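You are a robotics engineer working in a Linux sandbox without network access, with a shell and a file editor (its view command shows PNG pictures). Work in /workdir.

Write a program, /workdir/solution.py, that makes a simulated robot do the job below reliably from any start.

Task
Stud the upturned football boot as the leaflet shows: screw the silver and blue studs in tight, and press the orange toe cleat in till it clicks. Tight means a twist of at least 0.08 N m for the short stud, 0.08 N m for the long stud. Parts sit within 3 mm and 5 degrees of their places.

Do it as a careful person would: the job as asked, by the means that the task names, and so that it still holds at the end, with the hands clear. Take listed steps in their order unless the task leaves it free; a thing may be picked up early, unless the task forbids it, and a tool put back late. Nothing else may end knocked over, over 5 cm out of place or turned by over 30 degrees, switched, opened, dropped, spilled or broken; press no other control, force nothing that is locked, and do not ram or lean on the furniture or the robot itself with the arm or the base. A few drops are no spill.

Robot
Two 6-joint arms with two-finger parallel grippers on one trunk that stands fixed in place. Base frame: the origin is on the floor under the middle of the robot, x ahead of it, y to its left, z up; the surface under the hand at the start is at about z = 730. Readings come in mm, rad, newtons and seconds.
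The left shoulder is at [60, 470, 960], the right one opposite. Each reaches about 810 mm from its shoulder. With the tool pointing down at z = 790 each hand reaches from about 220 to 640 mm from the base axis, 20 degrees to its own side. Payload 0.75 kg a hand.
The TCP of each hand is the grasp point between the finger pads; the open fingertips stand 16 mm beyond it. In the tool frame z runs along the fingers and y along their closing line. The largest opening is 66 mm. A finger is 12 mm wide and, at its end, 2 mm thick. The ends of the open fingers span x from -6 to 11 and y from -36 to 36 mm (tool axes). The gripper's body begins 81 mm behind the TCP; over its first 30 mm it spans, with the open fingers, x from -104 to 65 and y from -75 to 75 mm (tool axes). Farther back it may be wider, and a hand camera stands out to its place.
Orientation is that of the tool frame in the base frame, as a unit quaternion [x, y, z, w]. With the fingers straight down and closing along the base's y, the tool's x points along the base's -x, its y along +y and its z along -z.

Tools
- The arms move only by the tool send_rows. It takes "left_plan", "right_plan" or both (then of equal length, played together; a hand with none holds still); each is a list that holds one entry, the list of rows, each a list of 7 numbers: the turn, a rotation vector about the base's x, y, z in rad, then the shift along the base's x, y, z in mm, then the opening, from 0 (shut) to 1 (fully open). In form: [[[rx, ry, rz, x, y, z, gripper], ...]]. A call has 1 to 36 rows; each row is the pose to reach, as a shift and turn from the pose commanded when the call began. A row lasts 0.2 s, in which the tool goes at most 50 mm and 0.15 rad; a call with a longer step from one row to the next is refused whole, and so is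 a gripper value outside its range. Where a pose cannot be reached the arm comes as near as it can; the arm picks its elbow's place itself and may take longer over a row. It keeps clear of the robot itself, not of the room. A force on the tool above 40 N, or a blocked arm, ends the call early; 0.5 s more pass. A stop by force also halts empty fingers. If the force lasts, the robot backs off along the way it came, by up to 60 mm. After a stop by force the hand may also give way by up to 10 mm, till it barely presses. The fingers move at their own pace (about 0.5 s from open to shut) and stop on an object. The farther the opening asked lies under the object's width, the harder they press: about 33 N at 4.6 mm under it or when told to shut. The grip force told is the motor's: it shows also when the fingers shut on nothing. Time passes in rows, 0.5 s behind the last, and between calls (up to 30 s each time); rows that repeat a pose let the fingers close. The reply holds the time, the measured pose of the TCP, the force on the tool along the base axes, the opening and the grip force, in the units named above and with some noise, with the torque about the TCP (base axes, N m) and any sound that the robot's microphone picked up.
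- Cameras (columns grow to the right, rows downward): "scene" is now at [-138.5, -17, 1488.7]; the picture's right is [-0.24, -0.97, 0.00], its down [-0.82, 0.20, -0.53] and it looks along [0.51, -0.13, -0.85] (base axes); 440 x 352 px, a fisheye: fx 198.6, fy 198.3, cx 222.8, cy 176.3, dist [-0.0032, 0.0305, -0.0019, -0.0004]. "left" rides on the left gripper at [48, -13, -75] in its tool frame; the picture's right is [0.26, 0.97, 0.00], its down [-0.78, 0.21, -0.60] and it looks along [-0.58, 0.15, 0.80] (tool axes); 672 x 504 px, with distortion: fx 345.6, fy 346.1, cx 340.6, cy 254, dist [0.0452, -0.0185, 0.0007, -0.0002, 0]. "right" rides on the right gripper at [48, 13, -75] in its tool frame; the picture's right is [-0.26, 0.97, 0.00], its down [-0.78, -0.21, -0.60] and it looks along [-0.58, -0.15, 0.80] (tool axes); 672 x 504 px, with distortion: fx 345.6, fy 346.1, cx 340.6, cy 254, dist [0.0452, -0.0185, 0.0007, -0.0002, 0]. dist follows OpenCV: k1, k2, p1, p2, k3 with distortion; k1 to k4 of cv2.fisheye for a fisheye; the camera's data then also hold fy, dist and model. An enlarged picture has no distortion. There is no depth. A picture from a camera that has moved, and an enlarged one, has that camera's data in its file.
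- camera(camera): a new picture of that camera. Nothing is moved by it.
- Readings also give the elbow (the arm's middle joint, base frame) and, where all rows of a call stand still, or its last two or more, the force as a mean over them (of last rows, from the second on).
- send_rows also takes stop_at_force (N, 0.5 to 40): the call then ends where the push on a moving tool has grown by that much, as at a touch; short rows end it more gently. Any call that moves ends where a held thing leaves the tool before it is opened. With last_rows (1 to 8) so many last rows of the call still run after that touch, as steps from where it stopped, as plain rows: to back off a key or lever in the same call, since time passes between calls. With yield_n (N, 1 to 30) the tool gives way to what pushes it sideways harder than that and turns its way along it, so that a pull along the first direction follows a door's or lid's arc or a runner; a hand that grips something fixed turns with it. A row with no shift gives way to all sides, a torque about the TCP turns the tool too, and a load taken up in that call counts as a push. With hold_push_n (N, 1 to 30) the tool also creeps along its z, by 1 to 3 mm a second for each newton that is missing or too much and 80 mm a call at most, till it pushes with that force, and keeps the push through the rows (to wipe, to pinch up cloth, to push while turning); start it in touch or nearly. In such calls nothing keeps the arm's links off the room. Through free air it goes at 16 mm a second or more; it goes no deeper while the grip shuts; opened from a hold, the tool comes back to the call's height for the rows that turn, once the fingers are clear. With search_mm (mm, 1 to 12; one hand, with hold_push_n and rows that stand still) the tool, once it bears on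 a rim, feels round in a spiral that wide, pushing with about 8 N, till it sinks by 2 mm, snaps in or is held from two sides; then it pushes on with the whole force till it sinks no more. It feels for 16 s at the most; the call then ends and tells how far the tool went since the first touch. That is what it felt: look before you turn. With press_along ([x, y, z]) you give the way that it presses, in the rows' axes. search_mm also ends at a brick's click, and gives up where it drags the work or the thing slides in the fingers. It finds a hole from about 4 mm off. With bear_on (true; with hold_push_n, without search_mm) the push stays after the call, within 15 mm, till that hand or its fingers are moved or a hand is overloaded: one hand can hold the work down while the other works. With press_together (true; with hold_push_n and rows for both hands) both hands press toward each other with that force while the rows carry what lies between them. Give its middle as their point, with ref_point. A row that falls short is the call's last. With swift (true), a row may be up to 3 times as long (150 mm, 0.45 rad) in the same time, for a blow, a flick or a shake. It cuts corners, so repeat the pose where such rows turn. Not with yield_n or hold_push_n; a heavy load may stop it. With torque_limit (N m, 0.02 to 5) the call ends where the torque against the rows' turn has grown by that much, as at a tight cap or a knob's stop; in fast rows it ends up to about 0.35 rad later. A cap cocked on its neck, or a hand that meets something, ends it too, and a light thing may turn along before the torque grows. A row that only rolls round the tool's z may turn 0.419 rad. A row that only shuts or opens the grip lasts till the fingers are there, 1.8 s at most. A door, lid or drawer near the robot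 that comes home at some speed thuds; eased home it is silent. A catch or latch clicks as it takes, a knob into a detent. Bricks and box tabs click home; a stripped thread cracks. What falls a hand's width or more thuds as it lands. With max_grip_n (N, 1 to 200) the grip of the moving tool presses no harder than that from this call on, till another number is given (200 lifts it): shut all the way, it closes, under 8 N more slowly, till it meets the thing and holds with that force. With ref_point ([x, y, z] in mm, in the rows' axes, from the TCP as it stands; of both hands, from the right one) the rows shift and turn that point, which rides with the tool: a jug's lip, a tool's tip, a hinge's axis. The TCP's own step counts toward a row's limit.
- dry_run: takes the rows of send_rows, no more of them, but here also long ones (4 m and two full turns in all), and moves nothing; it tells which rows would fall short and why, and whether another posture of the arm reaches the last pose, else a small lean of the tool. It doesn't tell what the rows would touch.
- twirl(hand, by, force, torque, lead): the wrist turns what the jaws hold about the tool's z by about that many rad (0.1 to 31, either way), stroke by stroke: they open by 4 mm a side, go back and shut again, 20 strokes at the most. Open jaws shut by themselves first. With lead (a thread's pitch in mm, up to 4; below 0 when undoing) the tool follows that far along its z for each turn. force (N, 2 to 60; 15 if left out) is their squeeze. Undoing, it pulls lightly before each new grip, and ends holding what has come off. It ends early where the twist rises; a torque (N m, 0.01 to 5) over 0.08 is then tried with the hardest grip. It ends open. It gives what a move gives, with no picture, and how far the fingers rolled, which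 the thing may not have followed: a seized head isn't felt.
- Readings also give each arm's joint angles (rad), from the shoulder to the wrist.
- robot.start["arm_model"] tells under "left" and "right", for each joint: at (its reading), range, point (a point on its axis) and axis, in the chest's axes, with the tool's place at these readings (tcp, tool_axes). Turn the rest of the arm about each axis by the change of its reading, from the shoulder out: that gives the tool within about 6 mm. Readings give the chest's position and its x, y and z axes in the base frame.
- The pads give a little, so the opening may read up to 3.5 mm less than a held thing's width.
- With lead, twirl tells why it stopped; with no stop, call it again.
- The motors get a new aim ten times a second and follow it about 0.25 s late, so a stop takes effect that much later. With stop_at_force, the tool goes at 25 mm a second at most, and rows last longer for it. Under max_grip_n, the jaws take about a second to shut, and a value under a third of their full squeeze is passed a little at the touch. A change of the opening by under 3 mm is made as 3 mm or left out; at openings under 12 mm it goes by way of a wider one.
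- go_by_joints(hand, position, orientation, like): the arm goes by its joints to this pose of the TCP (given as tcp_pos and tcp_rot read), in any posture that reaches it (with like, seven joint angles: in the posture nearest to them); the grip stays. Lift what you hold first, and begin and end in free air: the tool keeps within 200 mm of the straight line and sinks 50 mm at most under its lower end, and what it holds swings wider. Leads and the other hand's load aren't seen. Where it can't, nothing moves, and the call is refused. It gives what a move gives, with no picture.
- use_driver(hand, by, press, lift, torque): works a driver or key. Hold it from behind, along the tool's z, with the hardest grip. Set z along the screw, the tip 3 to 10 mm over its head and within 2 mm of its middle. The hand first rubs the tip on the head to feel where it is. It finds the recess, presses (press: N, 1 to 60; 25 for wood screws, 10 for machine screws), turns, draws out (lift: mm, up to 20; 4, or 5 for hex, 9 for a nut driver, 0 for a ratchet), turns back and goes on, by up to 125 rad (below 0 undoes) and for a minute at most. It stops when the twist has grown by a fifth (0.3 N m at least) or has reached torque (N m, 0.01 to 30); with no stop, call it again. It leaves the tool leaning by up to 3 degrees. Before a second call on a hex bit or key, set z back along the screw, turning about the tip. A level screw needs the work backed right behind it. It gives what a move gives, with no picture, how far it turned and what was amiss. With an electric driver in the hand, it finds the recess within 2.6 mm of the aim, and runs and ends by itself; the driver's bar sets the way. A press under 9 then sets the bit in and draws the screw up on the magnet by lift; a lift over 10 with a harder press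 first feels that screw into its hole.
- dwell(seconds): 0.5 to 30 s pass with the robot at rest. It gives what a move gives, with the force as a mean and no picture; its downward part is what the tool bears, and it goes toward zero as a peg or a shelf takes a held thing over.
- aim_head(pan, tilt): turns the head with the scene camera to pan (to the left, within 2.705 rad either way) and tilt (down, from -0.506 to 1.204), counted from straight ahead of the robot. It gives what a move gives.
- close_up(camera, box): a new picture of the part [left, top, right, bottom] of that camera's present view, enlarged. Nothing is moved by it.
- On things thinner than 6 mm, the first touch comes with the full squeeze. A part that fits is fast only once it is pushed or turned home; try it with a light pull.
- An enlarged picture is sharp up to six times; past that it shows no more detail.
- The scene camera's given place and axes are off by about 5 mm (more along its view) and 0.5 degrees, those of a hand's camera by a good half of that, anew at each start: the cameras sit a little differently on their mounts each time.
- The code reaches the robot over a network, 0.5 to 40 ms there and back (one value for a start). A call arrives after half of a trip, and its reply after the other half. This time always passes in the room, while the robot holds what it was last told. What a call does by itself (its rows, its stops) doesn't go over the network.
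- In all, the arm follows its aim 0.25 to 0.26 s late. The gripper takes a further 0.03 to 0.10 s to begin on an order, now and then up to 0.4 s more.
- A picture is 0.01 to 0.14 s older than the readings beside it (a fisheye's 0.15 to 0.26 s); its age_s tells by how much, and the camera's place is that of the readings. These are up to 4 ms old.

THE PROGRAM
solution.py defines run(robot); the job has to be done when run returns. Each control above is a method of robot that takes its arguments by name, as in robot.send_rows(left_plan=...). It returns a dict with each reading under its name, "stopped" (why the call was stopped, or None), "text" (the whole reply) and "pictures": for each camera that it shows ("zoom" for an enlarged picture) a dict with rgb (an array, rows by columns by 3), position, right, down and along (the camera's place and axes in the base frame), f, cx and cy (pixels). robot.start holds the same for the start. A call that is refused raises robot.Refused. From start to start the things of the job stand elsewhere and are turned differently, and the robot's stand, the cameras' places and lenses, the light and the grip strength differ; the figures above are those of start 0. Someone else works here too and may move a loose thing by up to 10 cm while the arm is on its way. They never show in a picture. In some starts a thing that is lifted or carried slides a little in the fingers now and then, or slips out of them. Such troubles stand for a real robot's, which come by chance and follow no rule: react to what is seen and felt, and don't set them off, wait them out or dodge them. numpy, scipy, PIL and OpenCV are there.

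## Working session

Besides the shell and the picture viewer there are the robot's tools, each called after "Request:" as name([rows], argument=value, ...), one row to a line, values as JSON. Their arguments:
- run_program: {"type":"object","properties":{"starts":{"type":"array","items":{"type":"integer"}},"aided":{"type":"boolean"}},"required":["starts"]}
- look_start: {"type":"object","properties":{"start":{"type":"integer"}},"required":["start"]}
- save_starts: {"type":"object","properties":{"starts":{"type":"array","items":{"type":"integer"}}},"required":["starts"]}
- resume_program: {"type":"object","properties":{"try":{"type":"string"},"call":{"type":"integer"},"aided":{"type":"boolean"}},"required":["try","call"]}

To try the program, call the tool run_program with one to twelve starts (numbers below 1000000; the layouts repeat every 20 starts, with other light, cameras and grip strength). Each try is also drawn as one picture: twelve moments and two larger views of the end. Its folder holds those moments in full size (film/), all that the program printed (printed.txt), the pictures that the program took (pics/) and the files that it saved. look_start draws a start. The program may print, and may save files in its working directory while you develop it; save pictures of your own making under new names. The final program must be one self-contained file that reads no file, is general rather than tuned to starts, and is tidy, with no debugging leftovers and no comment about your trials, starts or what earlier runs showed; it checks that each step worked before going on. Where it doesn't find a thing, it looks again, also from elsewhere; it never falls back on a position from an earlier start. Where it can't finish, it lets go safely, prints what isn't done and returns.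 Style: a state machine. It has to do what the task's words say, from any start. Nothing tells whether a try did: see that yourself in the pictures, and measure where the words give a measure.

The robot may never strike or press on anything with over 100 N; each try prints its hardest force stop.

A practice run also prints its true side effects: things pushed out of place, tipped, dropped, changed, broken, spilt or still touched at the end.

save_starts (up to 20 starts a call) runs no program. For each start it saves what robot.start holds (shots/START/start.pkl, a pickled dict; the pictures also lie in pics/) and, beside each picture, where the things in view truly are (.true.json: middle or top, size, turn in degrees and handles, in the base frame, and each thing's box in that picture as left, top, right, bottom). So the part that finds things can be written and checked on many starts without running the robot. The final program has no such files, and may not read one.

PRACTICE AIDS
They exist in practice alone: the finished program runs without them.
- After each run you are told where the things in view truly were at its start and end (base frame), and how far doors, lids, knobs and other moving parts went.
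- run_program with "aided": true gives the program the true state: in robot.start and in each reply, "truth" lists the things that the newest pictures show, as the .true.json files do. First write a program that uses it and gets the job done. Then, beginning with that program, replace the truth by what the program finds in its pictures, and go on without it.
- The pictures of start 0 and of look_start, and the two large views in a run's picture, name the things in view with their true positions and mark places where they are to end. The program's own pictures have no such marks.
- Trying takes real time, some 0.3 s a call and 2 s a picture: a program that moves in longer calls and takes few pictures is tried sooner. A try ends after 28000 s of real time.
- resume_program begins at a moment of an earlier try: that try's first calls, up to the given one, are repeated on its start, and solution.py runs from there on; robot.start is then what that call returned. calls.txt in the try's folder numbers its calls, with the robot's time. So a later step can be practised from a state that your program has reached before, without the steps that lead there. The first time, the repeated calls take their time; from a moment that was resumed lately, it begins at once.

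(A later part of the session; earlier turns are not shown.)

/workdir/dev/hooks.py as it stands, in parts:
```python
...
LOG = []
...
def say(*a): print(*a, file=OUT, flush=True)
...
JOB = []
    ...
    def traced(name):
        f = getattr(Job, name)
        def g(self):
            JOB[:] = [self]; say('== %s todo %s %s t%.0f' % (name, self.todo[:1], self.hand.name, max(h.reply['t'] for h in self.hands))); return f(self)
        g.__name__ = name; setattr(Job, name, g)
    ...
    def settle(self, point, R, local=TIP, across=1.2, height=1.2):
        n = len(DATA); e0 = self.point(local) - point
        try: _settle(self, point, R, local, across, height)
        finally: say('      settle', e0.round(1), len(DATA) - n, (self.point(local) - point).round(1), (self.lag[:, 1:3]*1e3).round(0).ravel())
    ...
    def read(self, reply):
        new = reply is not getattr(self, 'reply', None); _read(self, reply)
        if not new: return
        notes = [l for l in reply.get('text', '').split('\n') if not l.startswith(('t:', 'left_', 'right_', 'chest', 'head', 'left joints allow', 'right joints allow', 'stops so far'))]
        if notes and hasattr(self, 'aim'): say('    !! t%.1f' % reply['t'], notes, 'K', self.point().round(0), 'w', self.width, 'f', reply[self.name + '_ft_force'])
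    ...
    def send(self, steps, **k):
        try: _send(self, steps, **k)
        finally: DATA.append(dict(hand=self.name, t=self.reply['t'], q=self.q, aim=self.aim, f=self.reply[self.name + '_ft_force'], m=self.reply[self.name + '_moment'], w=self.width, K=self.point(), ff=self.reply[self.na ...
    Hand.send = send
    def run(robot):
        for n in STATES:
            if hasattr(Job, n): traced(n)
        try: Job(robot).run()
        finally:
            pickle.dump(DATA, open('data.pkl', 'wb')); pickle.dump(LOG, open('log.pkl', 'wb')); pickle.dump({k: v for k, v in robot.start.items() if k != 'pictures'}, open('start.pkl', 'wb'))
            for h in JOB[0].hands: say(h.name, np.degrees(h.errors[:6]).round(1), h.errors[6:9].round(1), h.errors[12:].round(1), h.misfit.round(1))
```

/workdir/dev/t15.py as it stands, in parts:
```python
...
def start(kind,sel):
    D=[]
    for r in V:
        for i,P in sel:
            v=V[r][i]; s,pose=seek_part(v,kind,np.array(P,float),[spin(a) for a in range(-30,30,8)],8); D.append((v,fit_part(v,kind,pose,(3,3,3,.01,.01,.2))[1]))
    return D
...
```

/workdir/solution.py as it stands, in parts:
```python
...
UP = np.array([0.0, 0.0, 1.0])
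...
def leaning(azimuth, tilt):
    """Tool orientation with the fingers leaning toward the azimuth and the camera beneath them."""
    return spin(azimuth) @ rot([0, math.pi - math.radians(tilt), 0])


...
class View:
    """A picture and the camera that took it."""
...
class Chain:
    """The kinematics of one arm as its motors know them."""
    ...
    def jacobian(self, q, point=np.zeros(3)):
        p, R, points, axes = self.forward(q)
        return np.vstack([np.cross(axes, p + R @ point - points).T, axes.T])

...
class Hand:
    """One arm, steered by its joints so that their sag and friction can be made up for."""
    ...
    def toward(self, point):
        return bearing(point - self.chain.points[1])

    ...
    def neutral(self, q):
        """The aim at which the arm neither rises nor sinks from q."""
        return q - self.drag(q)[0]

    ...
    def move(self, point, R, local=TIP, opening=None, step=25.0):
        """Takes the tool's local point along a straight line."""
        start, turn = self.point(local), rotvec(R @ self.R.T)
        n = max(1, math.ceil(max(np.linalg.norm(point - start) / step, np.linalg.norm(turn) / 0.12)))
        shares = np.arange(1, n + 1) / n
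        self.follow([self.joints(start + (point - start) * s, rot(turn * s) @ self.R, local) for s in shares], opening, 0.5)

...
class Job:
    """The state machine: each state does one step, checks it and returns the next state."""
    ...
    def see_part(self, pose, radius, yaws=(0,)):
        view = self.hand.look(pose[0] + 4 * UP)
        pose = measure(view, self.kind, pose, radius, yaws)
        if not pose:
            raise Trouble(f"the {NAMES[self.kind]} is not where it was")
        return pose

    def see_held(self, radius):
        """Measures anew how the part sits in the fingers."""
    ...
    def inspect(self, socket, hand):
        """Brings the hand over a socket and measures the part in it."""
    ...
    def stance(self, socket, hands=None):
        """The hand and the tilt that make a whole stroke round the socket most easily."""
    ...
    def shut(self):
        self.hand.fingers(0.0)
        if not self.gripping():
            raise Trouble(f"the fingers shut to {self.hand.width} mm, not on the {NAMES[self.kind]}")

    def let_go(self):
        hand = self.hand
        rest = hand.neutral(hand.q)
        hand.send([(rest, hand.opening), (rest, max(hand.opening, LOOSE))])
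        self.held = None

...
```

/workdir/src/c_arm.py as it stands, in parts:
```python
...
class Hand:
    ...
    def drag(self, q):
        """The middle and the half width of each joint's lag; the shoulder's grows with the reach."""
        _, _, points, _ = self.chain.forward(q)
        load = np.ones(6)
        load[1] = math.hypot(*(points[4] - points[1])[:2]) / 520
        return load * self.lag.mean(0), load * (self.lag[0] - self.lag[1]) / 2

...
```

```bash
cd /workdir; grep -v "boss score" runs/015_start1/trace.txt | cut -c1-260 | grep -v "^left_\|^chest\|^head\|joint\|elbow"
```

```text
== find_boot todo [3] left t0
== calibrate todo [3] left t4
== find_part todo [3] right t48
    v021 short score 0.71 share 0.70 [487.4 267.7 735.8] yaw -0.2 lean [-1.9 -0.1] | K-S [ 20.3  10.5 177.3] S-B  w 66.1
    plan True 3 az -60 tilt 43 az -29 tilt 43
== pick todo [3] left t55
    v022 short score 0.64 share 0.79 [487.43 267.82 734.58] yaw 0.3 lean [-0.1 -0.1] | K-S [ 0.4  0.2 33.6] S-B  w 31.9
    v023 short score 0.60 share 0.77 [487.52 268.14 735.13] yaw 0.1 lean [0. 0.] | K-S [ 0.9 -0.8 13.1] S-B  w 31.9
      settle [ 0.9 -0.8  2.9] 0 [ 0.9 -0.8  2.9] [52. 17.  2. -1.]
      settle [ 1.3 -0.   1.5] 1 [ 0.  -0.5 -0.9] [52. 17.  3. -1.]
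    v024 short score 0.57 share 0.76 [487.47 267.81 758.24] yaw 0.5 lean [-0.3 -0.2] | K-S [-0.1 -0.5  0.9] S-B  w 14.8
== insert todo [3] left t67
    v025 short score 0.50 share 0.70 [492.21  34.92 892.71] yaw 31.1 lean [ 1.2 -0.1] | K-S [ 0.3 -0.3  3.3] S-B  w 14.8
      settle [-1.3  0.8  5.5] 1 [ 0.6 -1.   1.7] [55. 17.  3. -1.]
    v026 short score 0.58 share 0.69 [532.65  11.12 859.78] yaw 30.7 lean [ 0.2 -0. ] | K-S [ 0.3 -0.4  3.3] S-B [ 0.57 -0.93 16.72] w 14.8
      settle [-2.9 -1.1  6.7] 1 [-0.2 -0.1 -0.2] [55. 17.  3. -1.]
    v027 short score 0.48 share 0.69 [536.78  10.83 848.56] yaw 30.5 lean [0.1 0.4] | K-S [ 0.3 -0.3  3.3] S-B [ 4.7  -1.21  5.5 ] w 14.8
OFF [3 0 0] -> [ 4.21 -1.38  5.51] lean 0.43065023063906316
      settle [ 4.6 -1.4  1. ] 1 [ 1.   0.3 -0.3] [55. 17.  3. -1.]
    v028 short score 0.55 share 0.68 [533.57  12.5  857.76] yaw 31.0 lean [ 0.8 -0.4] | K-S [ 0.3 -0.4  3.3] S-B [ 1.49  0.45 14.7 ] w 14.8
      settle [ 0.9 -2.8  5.3] 1 [ 0.3 -0.5  0.7] [55. 17.  3. -1.]
    v029 short score 0.52 share 0.68 [534.07  14.6  848.19] yaw 30.9 lean [ 1.5 -0.9] | K-S [ 0.4 -0.4  3.3] S-B [1.99 2.55 5.13] w 14.8
OFF [0 3 0] -> [1.35 2.29 5.78] lean 1.742220741379868
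      settle [1.4 2.5 0.6] 1 [-0.1 -0.6  1.7] [55. 16.  3. -2.]
    v030 short score 0.57 share 0.65 [532.7   11.71 859.1 ] yaw 30.9 lean [0.2 0.1] | K-S [ 0.3 -0.4  3.3] S-B [ 0.62 -0.34 16.04] w 14.8
      settle [ 2.7 -0.3  6.9] 4 [-0.2 -0.6  1.4] [55. 16.  3. -1.]
    v031 short score 0.48 share 0.65 [532.17  12.66 848.3 ] yaw 31.0 lean [ 0.4 -0.3] | K-S [-0.9  0.3  3.3] S-B [0.09 0.61 5.24] w 14.8
OFF [-2.5  0.   0. ] -> [-0.34  0.61  6.06] lean 0.46144725242779405
      settle [-0.4  0.8  0.8] 0 [-0.4  0.8  0.8] [55. 16.  3. -1.]
    v032 short score 0.49 share 0.64 [532.53  12.59 857.76] yaw 31.0 lean [-0.3  0.2] | K-S [-1.3  0.5  3.6] S-B [ 0.45  0.54 14.7 ] w 14.8
      settle [-0.3  2.8  4.1] 3 [-0.3 -0.1 -0.9] [55. 16.  4. -1.]
    v033 short score 0.48 share 0.61 [534.09   8.85 848.52] yaw 30.8 lean [-0.1  0.6] | K-S [-1.4  0.6  3.6] S-B [ 2.01 -3.2   5.46] w 14.8
OFF [ 0.  -2.5  0. ] -> [ 1.31 -3.42  4.86] lean 0.6090719389637774
      settle [ 0.9 -3.4  0.7] 1 [ 0.8 -1.2  1.5] [54. 16.  4. -1.]
    v034 short score 0.54 share 0.64 [533.53  11.11 860.21] yaw 30.9 lean [-0.1  0.1] | K-S [-1.3  0.5  3.6] S-B [ 1.45 -0.94 17.15] w 14.8
      settle [-1.3 -1.3  7.8] 3 [-0.5  0.  -1.3] [54. 16.  4. -1.]
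    v035 short score 0.50 share 0.64 [534.99  12.05 848.05] yaw 31.4 lean [ 0.3 -0.3] | K-S [-1.3  0.5  3.6] S-B [ 2.91 -0.    4.99] w 14.8
OFF [2 0 0] -> [ 2.12 -0.35  5.68] lean 0.44147121620373564
      settle [ 2.  -0.4  0.6] 1 [ 0.3 -0.3  0.8] [53. 16.  4. -1.]
    v036 short score 0.51 share 0.65 [533.19  12.07 858.13] yaw 31.3 lean [ 0.3 -0.6] | K-S [-1.3  0.5  3.6] S-B [ 1.11  0.03 15.07] w 14.8
      settle [ 0.3 -2.2  5.7] 1 [ 0.5 -0.4  2.2] [53. 16.  4. -1.]
    v037 short score 0.54 share 0.65 [532.2   12.36 848.15] yaw 31.3 lean [ 0.3 -0.1] | K-S [-1.6  0.7  3.7] S-B [0.12 0.31 5.09] w 14.8
OFF [0 2 0] -> [-0.66  0.1   5.69] lean 0.3164232580625108
      settle [-0.9  0.7  1.3] 0 [-0.9  0.7  1.3] [51. 17.  4. -1.]
    v038 short score 0.48 share 0.62 [531.93  12.96 858.79] yaw 31.3 lean [0.  0.1] | K-S [-1.6  0.7  3.7] S-B [-0.15  0.91 15.73] w 14.8
      settle [0.6 0.8 6.1] 1 [ 0.1 -0.6 -0.3] [51. 17.  4. -1.]
    v039 short score 0.53 share 0.62 [532.16  12.14 848.01] yaw 30.9 lean [ 0.4 -0.3] | K-S [-1.4  0.6  3.7] S-B [0.08 0.1  4.95] w 14.8
OFF [-1.5  0.   0. ] -> [-0.63 -0.05  5.31] lean 0.5284141402901791
      settle [-0.5  0.6 -3.9] 1 [ 0.6 -0.1  2. ] [52. 17.  4. -1.]
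    v040 short score 0.52 share 0.62 [533.45  12.09 859.77] yaw 30.9 lean [-0.5  0.3] | K-S [-1.5  0.6  3.7] S-B [ 1.37  0.04 16.71] w 14.8
      settle [0.7 1.6 7.2] 2 [-0.2 -0.5  0.6] [52. 17.  3. -1.]
    v041 short score 0.55 share 0.60 [531.97  12.22 847.97] yaw 30.9 lean [ 0.3 -0.3] | K-S [-0.  -0.2  3.7] S-B [-0.11  0.17  4.91] w 14.8
OFF [ 0.  -1.5  0. ] -> [-0.81  0.23  5.41] lean 0.3957386144217569
      settle [-0.7  1.  -3.6] 1 [ 0.8 -0.6  2.7] [52. 17.  3. -1.]
    v042 short score 0.53 share 0.66 [533.51  11.38 860.26] yaw 30.6 lean [-0.4  0.5] | K-S [ 0.  -0.2  3.7] S-B [ 1.43 -0.67 17.2 ] w 14.8
      settle [-1.  -0.7  7.8] 1 [-0.3  0.3 -0.8] [52. 17.  3. -1.]
    v043 short score 0.52 share 0.69 [535.21  11.72 848.23] yaw 30.4 lean [ 0.1 -0.1] | K-S [ 0.  -0.2  3.7] S-B [ 3.14 -0.32  5.17] w 14.8
OFF [1.5 0.  0. ] -> [ 2.22 -0.39  5.8 ] lean 0.10248067618431364
      settle [ 2.8  0.8 -0.4] 1 [-0.5 -1.2  0.7] [52. 18.  3. -1.]
    v044 short score 0.48 share 0.69 [532.48  10.94 858.14] yaw 30.8 lean [-0.  -0.3] | K-S [ 0.  -0.3  3.7] S-B [ 0.41 -1.11 15.08] w 14.8
      settle [-0.2 -2.1  5.9] 4 [-0.4 -0.1  0.2] [52. 18.  5. -1.]
    v045 short score 0.53 share 0.69 [532.05  12.68 848.14] yaw 30.9 lean [ 0.4 -0.4] | K-S [ 0.2 -0.3  3.6] S-B [-0.02  0.63  5.08] w 14.8
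OFF [0 1 0] -> [-0.61  0.59  5.91] lean 0.5835918534667572
    v046 short score 0.50 share 0.64 [493.45  34.26 893.22] yaw 30.2 lean [-1.7  1.8] | K-S [-0.4  0.1  3.9] S-B  w 14.8
      settle [-1.   0.5  6.2] 1 [-0.  -0.7  1.5] [53. 19.  3. -1.]
    v047 short score 0.51 share 0.71 [532.13  11.34 859.61] yaw 30.3 lean [-0.3  0.2] | K-S [-0.3 -0.   3.9] S-B [ 0.05 -0.71 16.55] w 14.8
      settle [-0.3 -0.8  7.1] 2 [ 0.6 -0.1 -1.8] [53. 19.  4. -1.]
    v048 short score 0.54 share 0.65 [532.54  12.46 848.21] yaw 30.8 lean [ 0.2 -0.3] | K-S [ 0.4 -0.5  4. ] S-B [0.47 0.42 5.15] w 14.8
    v049 short score 0.71 share 0.75 [532.32  12.6  848.17] yaw 30.6 lean [ 0.3 -0.1] | K-S [ 0.7 -0.6  3.9] S-B [0.24 0.55 5.11] w 28.0
== screw todo [3] left t125
== find_part todo [6] left t125
    v052 cleat score 0.23 share 0.00 [ 507.45 -469.34  741.72] yaw 0.0 lean [0. 0.] | K-S [-21.3 257.1 171.8] S-B  w 66.1
    v053 cleat score 0.22 share 0.15 [ 555.88 -453.15  766.56] yaw 0.0 lean [ 0.7 -4.2] | K-S [-69.7 240.9 147. ] S-B  w 66.1
    v054 cleat score 0.32 share 0.00 [ 562.33 -453.05  765.35] yaw 0.0 lean [0. 0.] | K-S [-76.1 240.8 148.2] S-B  w 66.1
    v055 cleat score 0.93 share 0.95 [ 607.58 -203.19  735.04] yaw -0.4 lean [-0.3  0.1] | K-S [-121.4   -9.1  178.5] S-B  w 66.1
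    plan True 6 az -0 tilt 28 az 38 tilt 28
== pick todo [6] right t131
    v056 cleat score 0.89 share 0.94 [ 606.94 -202.39  735.01] yaw -0.4 lean [0.1 0. ] | K-S [-0.3 -0.8 31.3] S-B  w 31.9
    v057 cleat score 0.89 share 0.95 [ 606.94 -202.65  734.69] yaw -0.5 lean [0.1 0. ] | K-S [ 0.4 -0.2 13.5] S-B  w 31.9
      settle [ 0.4 -0.2  3.3] 0 [ 0.4 -0.2  3.3] [53. 17.  2. -0.]
      settle [1.7 0.8 1.6] 1 [ 0.4 -0.6 -0.3] [53. 17.  2. -0.]
    v058 cleat score 0.73 share 0.78 [ 605.69 -203.34  758.38] yaw -2.1 lean [0.5 0.2] | K-S [-0.5 -0.   1. ] S-B  w 14.6
== insert todo [6] right t142
    v059 cleat score 0.76 share 0.84 [ 520.72 -108.51  896.56] yaw 33.3 lean [-0.1 -0.4] | K-S [-0.2 -0.2  0.8] S-B  w 14.6
      settle [-0.8 -0.8  6.6] 1 [1.4 1.3 1.1] [53. 17.  3. -0.]
    v060 cleat score 0.77 share 0.81 [556.75 -79.44 858.87] yaw 33.8 lean [0.1 0.2] | K-S [-0.5 -0.4  1.1] S-B [ 1.68  1.52 15.81] w 14.6
      settle [1.6 1.2 6. ] 1 [-0.2 -0.3 -0.5] [53. 17.  3. -0.]
    v061 cleat score 0.77 share 0.83 [555.49 -80.53 844.25] yaw 33.8 lean [1.  1.1] | K-S [-0.3 -0.2  0.9] S-B [0.42 0.42 1.19] w 14.6
    v062 cleat score 0.81 share 0.94 [554.57 -81.26 844.48] yaw 33.6 lean [0.5 0.3] | K-S [-0.1  0.7  1.3] S-B [-0.5  -0.3   1.42] w 27.7
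== press todo [6] right t152
stance right 31
    v063 cleat score 0.80 share 0.86 [554.6  -81.2  844.69] yaw -0.0 lean [0.3 0. ] | K-S [-0.5  0.  25.8] S-B [-0.47 -0.24  1.63] w 27.7
      settle [-1.   0.2 -1.5] 2 [-1.   0.4  0.9] [52. 16.  4. -0.]
6 t: 161.4
right_tcp_pos: [556.5, -98.8, 878.5]
right_tcp_rot: [-0.301, 0.913, 0.103, 0.256]
right_ft_force: [-2.1, -1.9, 8.6]
right_mean force: [0.11, -0.09, 6.26]
right_moment: [-0.23, 0.31, 0.01]
right_width: 14.3
right_finger_force: 28.4
    v064 cleat score 0.65 share 0.87 [555.64 -80.36 844.25] yaw 0.3 lean [2.5 2. ] | K-S [0.5 0.4 2.9] S-B [0.57 0.6  1.19] w 14.3
12 t: 165.0
right_tcp_pos: [558.5, -97.6, 876.1]
right_tcp_rot: [-0.301, 0.909, 0.106, 0.268]
right_ft_force: [-10.3, -6.6, 13.1]
right_mean force: [-7.15, -5.29, 11.96]
right_moment: [-0.27, 0.35, 0.06]
right_width: 14.6
right_finger_force: 28.8
    v065 cleat score 0.69 share 0.90 [555.8  -80.2  844.15] yaw -2.2 lean [3.8 3.5] | K-S [2.5 1.9 0.7] S-B [0.73 0.76 1.09] w 14.6
18 t: 168.5
right_tcp_pos: [559.9, -96.9, 875.2]
right_tcp_rot: [-0.3, 0.907, 0.109, 0.275]
right_ft_force: [-14.4, -10.9, 19.8]
right_mean force: [-13.67, -10.36, 19.19]
right_moment: [-0.19, 0.36, 0.06]
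right_width: 14.6
right_finger_force: 28.8
    v066 cleat score 0.65 share 0.93 [555.99 -80.11 844.03] yaw -6.0 lean [6.7 5.3] | K-S [3.7 2.8 0. ] S-B [0.92 0.84 0.97] w 14.6
24 t: 172.1
right_tcp_pos: [561.5, -96.3, 875.1]
right_tcp_rot: [-0.299, 0.905, 0.112, 0.282]
right_ft_force: [-19.4, -15.0, 26.9]
right_mean force: [-17.6, -13.55, 25.4]
right_moment: [-0.19, 0.38, 0.06]
right_width: 14.6
right_finger_force: 28.6
    v067 cleat score 0.66 share 0.92 [556.35 -80.09 844.4 ] yaw -8.7 lean [8.9 6.9] | K-S [ 5.   3.9 -0.4] S-B [1.28 0.86 1.34] w 14.6
    !! t174.4 ['stopped in row 9 (right hand): the force on the tool passed its limit at 44 N (the readings are from after the stop); the commanded pose is now the measured one'] K [565. -73. 838.] w 11.8 f [-2.4, -2.5, 5.9]
30 t: 174.4
right_tcp_pos: [565.6, -93.2, 869.0]
right_tcp_rot: [-0.298, 0.9, 0.115, 0.296]
right_ft_force: [-2.4, -2.5, 5.9]
right_mean force: [-13.41, -10.13, 24.72]
right_moment: [0.05, 0.01, -0.03]
right_width: 11.8
right_finger_force: 29.2
stops so far: 1, the hardest at 44 N
stopped in row 9 (right hand): the force on the tool passed its limit at 44 N (the readings are from after the stop); the commanded pose is now the measured one
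== recover todo [6] right t174
    !! t175.5 ['stopped in row 2 (right hand): the force on the tool passed its limit at 40 N (the readings are from after the stop); the commanded pose is now the measured one'] K [577. -63. 839.] w 27.7 f [1.0, 1.0, 1.6]
== recover todo [6] right t176
== press todo [6] right t178
stance right 31
    v069 cleat score 0.77 share 0.86 [554.99 -80.81 844.78] yaw -0.0 lean [0.2 0.1] | K-S [ 2.3  1.2 40.8] S-B [-0.08  0.15  1.72] w 27.7
      settle [ 1.4  0.7 13.3] 13 [-0.7  0.2  5.4] [44. 13. -6. -3.]
== recover todo [6] right t192
== press todo [6] right t195
stance right 31
    v070 cleat score 0.77 share 0.82 [555.1  -81.04 844.58] yaw -0.0 lean [0.3 0.1] | K-S [-0.2  1.7 35.6] S-B [ 0.03 -0.08  1.52] w 27.7
      settle [ 0.7 -0.8  9.3] 13 [-0.3 -1.2  4.6] [40. 10. -6. -5.]
== recover todo [6] right t208
== press todo [6] right t211
stance right 31
    v071 cleat score 0.78 share 0.87 [554.57 -81.06 844.54] yaw -0.0 lean [0.2 0.1] | K-S [ 0.5 -0.  34.2] S-B [-0.49 -0.1   1.48] w 27.7
      settle [0.4 0.  9.4] 13 [-1.2 -1.   3.5] [38.  9. -6. -5.]
== recover todo [6] right t224
== press todo [6] right t227
stance right 31
    v072 cleat score 0.79 share 0.92 [554.79 -81.24 844.62] yaw 0.0 lean [0.2 0.1] | K-S [ 0.9 -0.1 34.8] S-B [-0.28 -0.28  1.56] w 27.7
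      settle [0.8 0.6 9. ] 13 [-0.8 -0.8  4.2] [37.  9. -6. -5.]
== give_up todo [6] right t240
left [-0.7  0.  -0.3  2.3 -1.2  2.1] [-0.1  1.6  2.8] [ -3.3  14.1 -15.4] [1.3 1.1 1.  1.  1.2 0.7 0.8 1.1 1.4]
right [ 0.9  0.   0.2 -2.6 -1.   1. ] [-5.8  0.   0.4] [ -0.4  12.9 -13.8] [1.5 0.7 1.7 2.1 1.4 1.3 1.1 1.2 0.7]
```

View /workdir/runs/015_start1/film.png

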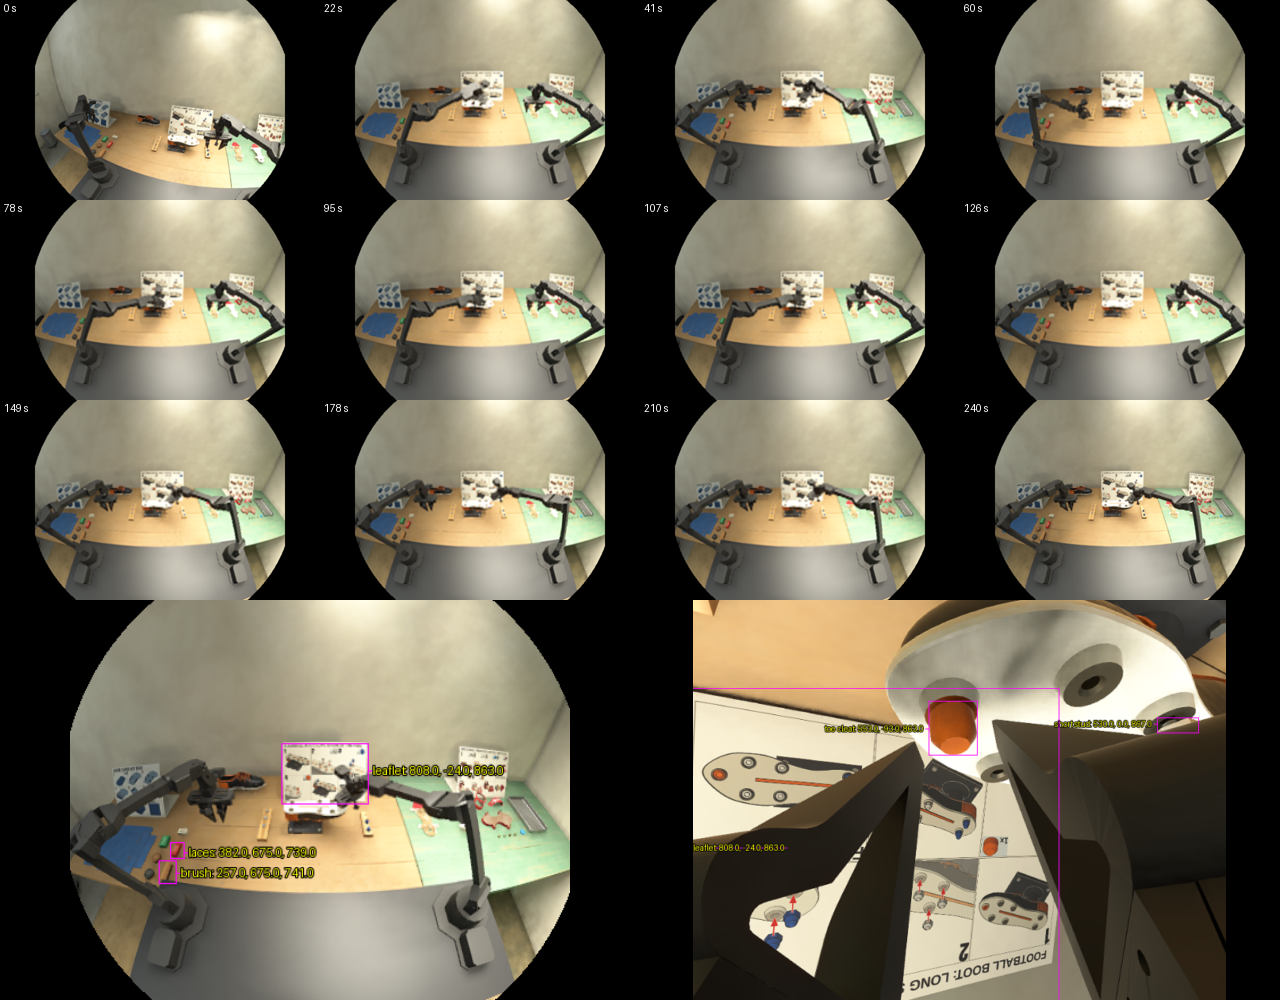

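```bash
cd /workdir; head -8 runs/015_start1/calls.txt | cut -c1-200; tail -3 runs/015_start1/calls.txt | cut -c1-200; ls runs/015_start1 | head -30
```

```text
1 2.1 s go_by_joints
2 3.5 s go_by_joints
3 4.7 s aim_head
4 4.7 s close_up
5 7.7 s send_rows
6 7.7 s camera
7 9.0 s send_rows
8 9.0 s camera
273 238.6 s send_rows
274 239.3 s send_rows
275 240.0 s send_rows
calls.txt
data.pkl
film
film.png
log.pkl
pics
printed.txt
solution.py
start.pkl
trace.txt
v000.jpg
v001.jpg
v002.jpg
v003.jpg
v004.jpg
v005.jpg
v006.jpg
v007.jpg
v008.jpg
v009.jpg
v010.jpg
v011.jpg
v012.jpg
v013.jpg
v014.jpg
v015.jpg
v016.jpg
v017.jpg
v018.jpg
v019.jpg
```

```bash
cd /workdir; python - <<'E'
p='dev/hooks.py'; s=open(p).read()
s=s.replace('''JOB[:] = [self]; say('== %s todo %s %s t%.0f' % (name, self.todo[:1], self.hand.name, max(h.reply['t'] for h in self.hands))); return f(self)''',
'''JOB[:] = [self]; say('== %s todo %s %s t%.0f call %d' % (name, self.todo[:1], self.hand.name, max(h.reply['t'] for h in self.hands), CALLS[0])); checkpoint(self, name); return f(self)''')
a=s.index('    def run(robot):')
s=s[:a]+'''    CALLS = [0]; RESUME = None
    class Proxy:
        def __init__(self, robot): self._r = robot
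        def __getattr__(self, k):
            f = getattr(self._r, k)
            if k in ('start', 'Refused'): return f
            def g(*a, **kw):
                CALLS[0] += 1; return f(*a, **kw)
            return g
    def checkpoint(job, name):
        def plain(o): return {k: v for k, v in o.__dict__.items() if k not in ('robot', 'hands', 'hand', 'chain', 'lens', 'reply')}
        hands = [(plain(h), h.chain.__dict__, {k: v for k, v in h.lens.__dict__.items() if k not in ('rgb', 'smooth')}, {k: v for k, v in h.reply.items() if k != 'pictures'}) for h in job.hands]
        pickle.dump((name, CALLS[0], plain(job), job.hands.index(job.hand), hands), open('ck_%d_%s.pkl' % (CALLS[0], name), 'wb'))
    def restore(robot):
        import base64
        name, CALLS[0], d, i, hands = pickle.loads(base64.b64decode(RESUME))
        job = Job.__new__(Job); job.__dict__.update(DEFAULTS); job.__dict__.update(d); job.robot = robot; job.hands = []
        for hd, cd, ld, reply in hands:
            h = Hand.__new__(Hand); h.__dict__.update(HAND_DEFAULTS); h.__dict__.update(hd); h.robot = robot; h.reply = reply
            h.chain = Chain.__new__(Chain); h.chain.__dict__.update(cd); h.lens = View.__new__(View); h.lens.__dict__.update(ld); job.hands.append(h)
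        job.hand = job.hands[i]; job.find_boot0 = job.find_boot
        first = [getattr(job, name)]
        def find_boot():
            del job.find_boot; return first[0]
        job.find_boot = find_boot
        return job
    DEFAULTS = {}; HAND_DEFAULTS = {}
    def run(robot):
        for n in STATES:
            if hasattr(Job, n): traced(n)
        robot = Proxy(robot)
        try: (restore(robot) if RESUME else Job(robot)).run()
        finally:
            pickle.dump(DATA, open('data.pkl', 'wb')); pickle.dump(LOG, open('log.pkl', 'wb')); pickle.dump({k: v for k, v in robot.start.items() if k not in ('pictures', 'truth')}, open('start.pkl', 'wb'))
            for h in JOB[0].hands: say(h.name, np.degrees(h.errors[:6]).round(1), h.errors[6:9].round(1), h.errors[12:].round(1), h.misfit.round(1))
'''
open(p,'w').write(s)
E
cat > dev/mk <<'E'
#!/bin/bash
cd /workdir; cat src/*.py > solution.py
if [ -n "$1" ]; then cat dev/hooks.py dev/$1.py >> solution.py; fi
if [ -n "$2" ]; then echo "RESUME = '$(base64 -w0 $2)'" >> solution.py; fi
python -m py_compile solution.py
E
echo "" > dev/full.py
cat > dev/x2.py <<'E'
_init = Job.__init__
def init(self, robot):
    _init(self, robot); self.todo = [6]
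Job.__init__ = init
def press(self):
    socket = self.todo[0]
    hand, tilt = self.stance(socket)
    pose, top = self.inspect(socket, hand), self.sockets[socket]
    R = leaning(hand.toward(top), tilt)
    grip = pose[0] + 3 * UP
    hand.move(grip + UP, R, step=6)
    hand.settle(grip, R, height=1)
    self.shut()
    self.held = (pose[0] - hand.p) @ hand.R, hand.R.T @ pose[1]
    def still(aim):
        hand.send([(aim, 0.0)] * 6)
        F = np.array(hand.reply[hand.name + '_mean force']); m = np.array(hand.reply[hand.name + '_moment'])
        J = hand.chain.jacobian(hand.q); J[:3] /= 1000
        tau = J.T @ np.r_[F, m]
        say('F', F, 'm', m, 'tau', tau, 'lag', (hand.q - hand.aim) * 1e3, 'q', hand.q.round(3))
        return tau
    q0, aim0 = hand.q, hand.neutral(hand.q)
    K = np.array([80, 80, 80, 40, 40, 40.])
    still(aim0)
    aim = aim0
    for force in (3, 3, 6, 6, 10, 10, 14, 14, 18, 18, 22, 22, 26, 26):
        J = hand.chain.jacobian(hand.q, self.held[0]); J[:3] /= 1000
        want = J[:3].T @ (UP * force)
        if aim is aim0: tau = np.zeros(6)
        aim = aim - (want - tau) / K * [0.5, 1, 1, 0.5, 1, 0]
        say('want', force, want)
        tau = still(aim)
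        self.see_held(4)
        if 'click' in hand.reply['text']: break
    still((aim + aim0) / 2)
    self.let_go()
    self.see_part(pose, 4)
    return self.tick_off
Job.press = press
ATTEMPTS = 1
E
dev/mk x2
```

```text
(no output)
```

Request:
run_program(starts=[1], aided=true)

```text
start 1: the program ran to its end; ended at 89 s after 84 calls; force stops 0; side effects: none; picture: runs/016_start1/film.png
truly, at the start (base frame, mm): long stud middle [509.0, -215.0, 757.0], turned -90.0 degrees; long stud middle [557.0, -215.0, 757.0], turned -90.0 degrees; toe cleat middle [605.0, -215.0, 753.0], turned -90.0 degrees; brown tin middle [322.0, 770.0, 740.0], turned -105.0 degrees; brush middle [257.0, 675.0, 741.0], turned 2.0 degrees; laces middle [382.0, 675.0, 739.0], turned -2.0 degrees; black tin middle [232.0, 770.0, 740.0], turned -87.0 degrees; wipes middle [422.0, 770.0, 740.0], turned 3.0 degrees; eraser middle [492.0, 685.0, 739.0], turned -86.0 degrees
truly, at the end (base frame, mm): short stud middle [581.0, 255.0, 754.0], turned -90.0 degrees; toe cleat middle [553.0, -93.0, 861.0], turned -53.0 degrees; leaflet middle [808.0, -24.0, 863.0], turned -90.0 degrees; laces middle [382.0, 675.0, 739.0], turned -2.0 degrees; brush middle [257.0, 675.0, 741.0], turned 2.0 degrees
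press: stopped in row 6 (right hand): the held thing left the tool; the commanded pose is now the measured one
Not done: toe cleat
```

```bash
cd /workdir; grep -v "boss score" runs/016_start1/trace.txt | cut -c1-260; ls runs/016_start1/ck*
```

```text
== find_boot todo [6] left t0 call 0
== calibrate todo [6] left t4 call 4
== find_part todo [6] right t48 call 41
    v021 cleat score 0.92 share 0.99 [ 607.86 -202.81  735.22] yaw 0.3 lean [-0.3  0. ] | K-S [-123.6  -10.3  179. ] S-B  w 66.1
    plan True 6 az 0 tilt 28 az 38 tilt 28
== pick todo [6] right t54 call 47
    v022 cleat score 0.88 share 0.95 [ 607.47 -202.29  735.46] yaw 0.2 lean [-0.   0.1] | K-S [-0.2 -1.  31. ] S-B  w 31.9
    v023 cleat score 0.90 share 0.94 [ 607.28 -202.31  735.79] yaw -0.1 lean [ 0.1 -0. ] | K-S [ 1.6  0.9 12.7] S-B  w 31.9
      settle [1.6 0.9 2.5] 0 [1.6 0.9 2.5] [51. 17.  3.  1.]
      settle [-0.3 -0.4  0.2] 0 [-0.3 -0.4  0.2] [51. 17.  3.  2.]
    v024 cleat score 0.70 share 0.84 [ 606.06 -203.48  758.89] yaw -0.2 lean [ 0.4 -0.2] | K-S [-0.1 -0.   1.9] S-B  w 14.6
== insert todo [6] right t64 call 57
    v025 cleat score 0.69 share 0.79 [ 519.78 -108.83  895.82] yaw 37.9 lean [0.2 0.3] | K-S [-0.   0.   1.9] S-B  w 14.6
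      settle [-1.2  0.7  7.1] 1 [0.8 0.8 0.8] [52. 17.  3.  2.]
    v026 cleat score 0.71 share 0.81 [555.51 -80.09 859.32] yaw 37.8 lean [0.1 0.1] | K-S [-0.1 -0.1  2. ] S-B [ 0.86  0.9  15.66] w 14.6
      settle [0.6 0.8 5.7] 3 [ 0.2  0.  -1.6] [52. 17.  3.  2.]
    v027 cleat score 0.69 share 0.85 [555.09 -80.86 845.32] yaw 37.8 lean [1.1 0.7] | K-S [0.2 0.1 1.8] S-B [0.43 0.13 1.65] w 14.6
    v028 cleat score 0.81 share 0.90 [554.18 -81.24 845.45] yaw 37.7 lean [0.4 0.1] | K-S [1.3 0.4 2.2] S-B [-0.47 -0.25  1.79] w 27.7
== press todo [6] right t75 call 71
    v029 cleat score 0.77 share 0.86 [554.69 -81.06 845.05] yaw 0.0 lean [0.3 0.1] | K-S [ 0.5 -0.8 25.8] S-B [ 0.03 -0.08  1.39] w 27.7
      settle [-0.6 -0.7  0.1] 0 [-0.6 -0.7  0.1] [54. 17.  3.  1.]
F [-2.2  -1.08 -2.85] m [ 0.17 -0.18 -0.05] tau [0.23 1.71 1.51 0.07 0.46 0.05] lag [-0.04 28.28  6.78 -0.35  3.71  0.11] q [ 0.63  0.69  1.23  0.06  0.7  -0.04]
want 3 [ 0.   -1.86 -1.15  0.03 -0.3   0.  ]
F [1.54 2.06 4.42] m [ 0.25 -0.32  0.  ] tau [ 0.45 -3.34 -2.77  0.15 -1.26 -0.01] lag [-0.33  4.95 -5.91  1.38 -6.33 -0.35] q [ 0.63  0.69  1.23  0.07  0.7  -0.04]
    v030 cleat score 0.74 share 0.84 [554.18 -81.58 845.31] yaw -0.0 lean [0.4 0.2] | K-S [-0.3 -0.3  1.8] S-B [-0.48 -0.59  1.65] w 14.6
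want 3 [ 0.   -1.86 -1.15  0.03 -0.3   0.  ]
F [-6.21 -4.89 -0.66] m [-0.15  0.14 -0.01] tau [-0.13  1.25  2.63 -0.1   1.62 -0.  ] lag [-2.96 24.16 13.43  1.92 12.4   0.11] q [ 0.63  0.69  1.23  0.07  0.69 -0.04]
    v031 cleat score 0.68 share 0.85 [554.92 -80.51 845.76] yaw -0.1 lean [ 0.3 -0.1] | K-S [-0.3 -0.3  1.8] S-B [0.26 0.48 2.1 ] w 14.6
want 6 [ 0.   -3.72 -2.3   0.05 -0.61  0.  ]
    !! t86.5 ['heard: snap'] K [552. -84. 844.] w 14.6 f [23.5, 17.2, 21.3]
F [23.23 16.86 20.93] m [ 0.21 -0.33  0.05] tau [ -0.19 -15.69 -16.34   0.18  -7.43  -0.07] lag [ -1.71 -40.76 -35.91  -4.15 -41.79   3.82] q [ 0.63  0.69  1.25  0.06  0.7  -0.04]
    v032 cleat score 0.75 share 0.77 [554.96 -81.57 843.93] yaw 0.2 lean [-2.  -1.4] | K-S [-2.7 -2.1  0.5] S-B [ 0.3  -0.58  0.27] w 14.6
want 6 [ 0.   -3.72 -2.3   0.05 -0.61  0.  ]
    !! t88.6 ['stopped in row 6 (right hand): the held thing left the tool; the commanded pose is now the measured one'] K [595. -50. 947.] w 0.0 f [0.4, -0.7, 0.2]
== give_up todo [6] right t89 call 84
left [-0.9  0.1 -0.3  2.3 -1.2  2.2] [-0.3  1.5  2.8] [ -6.3  12.3 -14.5] [0.6 1.  2.  0.9 0.7 0.9 1.1 1.3 1.3]
right [ 1.2  0.   0.  -2.6 -0.9  1. ] [-6.1 -0.  -0.3] [  0.6  10.9 -14.5] [1.  0.7 0.9 0.6 1.3 1.5 1.3 0.4 0.7]
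runs/016_start1/ck_0_find_boot.pkl
runs/016_start1/ck_41_find_part.pkl
runs/016_start1/ck_47_pick.pkl
runs/016_start1/ck_4_calibrate.pkl
runs/016_start1/ck_57_insert.pkl
runs/016_start1/ck_71_press.pkl
runs/016_start1/ck_84_give_up.pkl
```

```bash
cd /workdir; python - <<'E'
p='dev/x2.py'; s=open(p).read()
a=s.index('    K = np.array'); b=s.index('    self.let_go()')
s=s[:a]+'''    K = np.array([250, 250, 380, 170, 170, 170.])
    still(aim0)
    middle, band = hand.drag(q0)
    J = hand.chain.jacobian(hand.q, self.held[0]); J[:3] /= 1000
    for force in (1, 4, 8, 12, 16, 20, 24, 28):
        want = -J[:3].T @ (UP * force)
        aim = aim0 + want / K + band * np.clip(want / 0.05, -1, 1)
        say('want', force, want)
        tau = still(aim)
        self.see_held(4)
    still((aim + aim0) / 2)
'''+s[b:]
open(p,'w').write(s)
E
dev/mk x2 runs/016_start1/ck_71_press.pkl
```

```text
(no output)
```

Request:
resume_program(try="016_start1", call=71, aided=true)

```text
start 1: the program crashed; ended at 75 s after 0 calls; force stops 0; side effects: none; picture: runs/017_start1/film.png
truly, at the start (base frame, mm): long stud middle [509.0, -215.0, 757.0], turned -90.0 degrees; long stud middle [557.0, -215.0, 757.0], turned -90.0 degrees; toe cleat middle [605.0, -215.0, 753.0], turned -90.0 degrees; brown tin middle [322.0, 770.0, 740.0], turned -105.0 degrees; brush middle [257.0, 675.0, 741.0], turned 2.0 degrees; laces middle [382.0, 675.0, 739.0], turned -2.0 degrees; black tin middle [232.0, 770.0, 740.0], turned -87.0 degrees; wipes middle [422.0, 770.0, 740.0], turned 3.0 degrees; eraser middle [492.0, 685.0, 739.0], turned -86.0 degrees
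truly, at the end (base frame, mm): short stud middle [533.0, 255.0, 754.0], turned -90.0 degrees; toe cleat middle [553.0, -93.0, 863.0], turned -53.0 degrees; leaflet middle [808.0, -24.0, 863.0], turned -90.0 degrees; laces middle [382.0, 675.0, 739.0], turned -2.0 degrees; brush middle [257.0, 675.0, 741.0], turned 2.0 degrees
Traceback (most recent call last):
  File "solution.py", line 1197, in run
    try: (restore(robot) if RESUME else Job(robot)).run()
         ~~~~~~~~~~~~~~~~~~~~~~~~~~~~~~~~~~~~~~~~~~~~~~^^
  File "solution.py", line 747, in run
    state = state()
  File "solution.py", line 1127, in g
    JOB[:] = [self]; say('== %s todo %s %s t%.0f call %d' % (name, self.todo[:1], self.hand.name, max(h.reply['t'] for h in self.hands), CALLS[0])); checkpoint(self, name); return f(self)
                                                                                                                                                     ~~~~~~~~~~^^^^^^^^^^^^
  File "solution.py", line 1178, in checkpoint
    pickle.dump((name, CALLS[0], plain(job), job.hands.index(job.hand), hands), open('ck_%d_%s.pkl' % (CALLS[0], name), 'wb'))
    ~~~~~~~~~~~^^^^^^^^^^^^^^^^^^^^^^^^^^^^^^^^^^^^^^^^^^^^^^^^^^^^^^^^^^^^^^^^^^^^^^^^^^^^^^^^^^^^^^^^^^^^^^^^^^^^^^^^^^^^^^^
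_pickle.PicklingError: Can't pickle <class '<run_path>.Job'>: import of module '<run_path>' failed
```

```bash
cd /workdir; d=$(ls -d runs/* | tail -1); echo $d; grep -v "boss score" $d/trace.txt | cut -c1-260
```

```text
runs/017_start1
== press todo [6] right t75 call 71
left [-0.9  0.1 -0.3  2.3 -1.2  2.2] [-0.3  1.5  2.8] [ -6.3  12.3 -14.5] [0.6 1.  2.  0.9 0.7 0.9 1.1 1.3 1.3]
right [ 1.2  0.   0.  -2.6 -0.9  1. ] [-6.1 -0.  -0.3] [  0.6  10.9 -14.5] [1.  0.7 0.9 0.6 1.3 1.5 1.3 0.4 0.7]
```

```bash
cd /workdir; sed -i "s/; job.find_boot0 = job.find_boot//" dev/hooks.py; dev/mk x2 runs/016_start1/ck_71_press.pkl
```

```text
(no output)
```

Request:
resume_program(try="016_start1", call=71, aided=true)

```text
start 1: the program ran to its end; ended at 102 s after 28 calls; force stops 0; side effects: none; picture: runs/018_start1/film.png
truly, at the start (base frame, mm): long stud middle [509.0, -215.0, 757.0], turned -90.0 degrees; long stud middle [557.0, -215.0, 757.0], turned -90.0 degrees; toe cleat middle [605.0, -215.0, 753.0], turned -90.0 degrees; brown tin middle [322.0, 770.0, 740.0], turned -105.0 degrees; brush middle [257.0, 675.0, 741.0], turned 2.0 degrees; laces middle [382.0, 675.0, 739.0], turned -2.0 degrees; black tin middle [232.0, 770.0, 740.0], turned -87.0 degrees; wipes middle [422.0, 770.0, 740.0], turned 3.0 degrees; eraser middle [492.0, 685.0, 739.0], turned -86.0 degrees
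truly, at the end (base frame, mm): short stud middle [485.0, 255.0, 754.0], turned -90.0 degrees; short stud middle [533.0, 255.0, 754.0], turned -90.0 degrees; short stud middle [581.0, 255.0, 754.0], turned -90.0 degrees; short stud middle [629.0, 255.0, 754.0], turned -90.0 degrees; toe cleat middle [553.0, -93.0, 861.0], turned -51.0 degrees; flaking footbed middle [597.0, -530.0, 732.0], turned 0.0 degrees; laces middle [382.0, 675.0, 739.0], turned -2.0 degrees; brush middle [257.0, 675.0, 741.0], turned 2.0 degrees
The boot is studded.
```

```bash
cd /workdir; d=$(ls -d runs/* | tail -1); echo $d; grep -v "boss score" $d/trace.txt | cut -c1-260
```

```text
runs/018_start1
== press todo [6] right t75 call 71
    v000 cleat score 0.77 share 0.91 [554.56 -81.01 844.99] yaw -0.0 lean [0.3 0.2] | K-S [ 0.4 -0.8 25.9] S-B [-0.09 -0.02  1.33] w 27.7
      settle [-0.5 -0.6  0.5] 0 [-0.5 -0.6  0.5] [54. 17.  3.  1.]
F [-2.38 -1.82 -1.44] m [ 0.    0.   -0.01] tau [-0.03  1.13  1.37 -0.02  0.66  0.01] lag [ 0.19 28.12  7.02 -0.21  5.33  0.17] q [ 0.63  0.69  1.23  0.06  0.7  -0.04]
want 1 [ 0.    0.62  0.38 -0.01  0.1  -0.  ]
F [1.57 1.38 6.67] m [-0.14  0.12  0.02] tau [ 0.12 -4.11 -2.94  0.03 -0.85 -0.03] lag [ 0.02  0.47  0.24  0.35 -5.03  0.13] q [ 0.63  0.69  1.24  0.06  0.69 -0.04]
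    v001 cleat score 0.70 share 0.83 [555.08 -81.32 844.95] yaw 0.0 lean [0.2 0.3] | K-S [-0.4 -0.2  2.8] S-B [ 0.42 -0.33  1.29] w 14.3
want 4 [ 0.    2.48  1.53 -0.03  0.4  -0.  ]
F [-0.74 -0.02  9.45] m [-0.04  0.09  0.01] tau [ 0.27 -5.7  -3.35  0.13 -0.74  0.01] lag [-0.21 -6.87 -2.65  2.01 -7.04  0.87] q [ 0.63  0.69  1.24  0.06  0.69 -0.04]
    v002 cleat score 0.69 share 0.84 [555.14 -81.42 844.9 ] yaw -0.0 lean [0.2 0.3] | K-S [-0.4 -0.2  2.8] S-B [ 0.48 -0.43  1.24] w 14.3
want 8 [ 0.    4.95  3.06 -0.07  0.8  -0.  ]
F [ 0.77  1.13 12.38] m [-0.05 -0.18  0.01] tau [ 0.29 -7.88 -5.2   0.01 -1.58 -0.09] lag [ -0.88 -16.69  -5.58   6.14 -10.92   0.1 ] q [ 0.63  0.69  1.24  0.06  0.69 -0.04]
    v003 cleat score 0.71 share 0.84 [555.09 -81.42 844.83] yaw -0.1 lean [0.2 0.1] | K-S [-0.4 -0.3  2.5] S-B [ 0.44 -0.43  1.17] w 14.3
want 12 [ 0.    7.43  4.59 -0.1   1.21 -0.01]
F [-1.4  -0.44 13.43] m [ 0.16 -0.23  0.  ] tau [ 0.3  -8.47 -5.02  0.13 -1.38 -0.01] lag [  1.19 -25.53  -9.76  -4.17 -11.31   5.61] q [ 0.63  0.69  1.24  0.05  0.69 -0.04]
    v004 cleat score 0.74 share 0.86 [554.82 -81.77 844.67] yaw -0.0 lean [-0.1  0.4] | K-S [-0.3 -0.3  1.9] S-B [ 0.16 -0.78  1.01] w 14.6
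want 16 [ 0.    9.9   6.13 -0.13  1.61 -0.01]
    !! t89.9 ['heard: snap'] K [554. -81. 846.] w 14.6 f [3.7, 4.1, 16.9]
F [ 3.47  3.14 15.73] m [-0.05  0.01  0.02] tau [  0.29 -10.07  -7.25   0.13  -2.34  -0.03] lag [  1.85 -33.88 -14.59  -2.07 -14.95   6.6 ] q [ 0.63  0.69  1.24  0.05  0.69 -0.04]
    v005 cleat score 0.74 share 0.84 [554.86 -80.93 844.07] yaw -0.1 lean [-0.3  0.2] | K-S [-0.5 -0.4  1.9] S-B [0.2  0.06 0.4 ] w 14.6
want 20 [ 0.   12.38  7.66 -0.16  2.01 -0.01]
F [ 2.63  2.4  20.19] m [0.01 0.02 0.02] tau [  0.23 -12.77  -8.68   0.2   -2.62  -0.01] lag [  1.7  -43.58 -18.45  -1.76 -17.73   6.65] q [ 0.63  0.69  1.24  0.05  0.69 -0.04]
    v006 cleat score 0.69 share 0.85 [554.99 -80.93 844.  ] yaw -0.1 lean [-0.2  0.2] | K-S [-0.6 -0.4  1.9] S-B [0.33 0.06 0.33] w 14.6
want 24 [ 0.   14.85  9.19 -0.2   2.41 -0.01]
F [ 2.09  2.13 22.77] m [ 0.   -0.21  0.02] tau [  0.3  -14.49  -9.67   0.11  -2.95  -0.09] lag [  0.04 -53.98 -18.95   5.72 -22.97  -2.17] q [ 0.63  0.69  1.24  0.06  0.69 -0.05]
    v007 cleat score 0.74 share 0.83 [554.71 -81.21 844.02] yaw 0.1 lean [0.  0.2] | K-S [-0.6 -0.5  1.1] S-B [ 0.05 -0.22  0.36] w 14.6
want 28 [ 0.   17.33 10.72 -0.23  2.81 -0.02]
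F [ 4.33  3.5  23.82] m [ 0.07 -0.05  0.02] tau [  0.15 -15.27 -10.7    0.22  -3.42  -0.01] lag [  1.89 -62.66 -23.37  -2.12 -24.79   5.65] q [ 0.63  0.69  1.24  0.05  0.69 -0.04]
    v008 cleat score 0.77 share 0.83 [554.79 -81.04 843.97] yaw 0.0 lean [-0.1  0.1] | K-S [-0.9 -0.7  0.5] S-B [ 0.13 -0.05  0.3 ] w 14.6
F [ 5.26  4.06 15.14] m [-0.04  0.09  0.02] tau [ 0.08 -9.82 -7.52  0.15 -2.56 -0.  ] lag [  1.96 -15.16  -5.36  -3.95 -14.91   5.17] q [ 0.63  0.69  1.24  0.05  0.69 -0.04]
    v009 cleat score 0.75 share 0.82 [554.48 -81.29 844.25] yaw 0.0 lean [0.3 0.2] | K-S [-0.4 -2.5  0.1] S-B [-0.18 -0.3   0.59] w 27.7
== finish todo [] right t100 call 98
left [-0.9  0.1 -0.3  2.3 -1.2  2.2] [-0.3  1.5  2.8] [ -6.3  12.3 -14.5] [0.6 1.  2.  0.9 0.7 0.9 1.1 1.3 1.3]
right [ 1.2  0.   0.  -2.6 -0.9  1. ] [-6.1 -0.  -0.3] [  0.6  10.9 -14.5] [1.  0.7 0.9 0.6 1.3 1.5 1.3 0.4 0.7]
```

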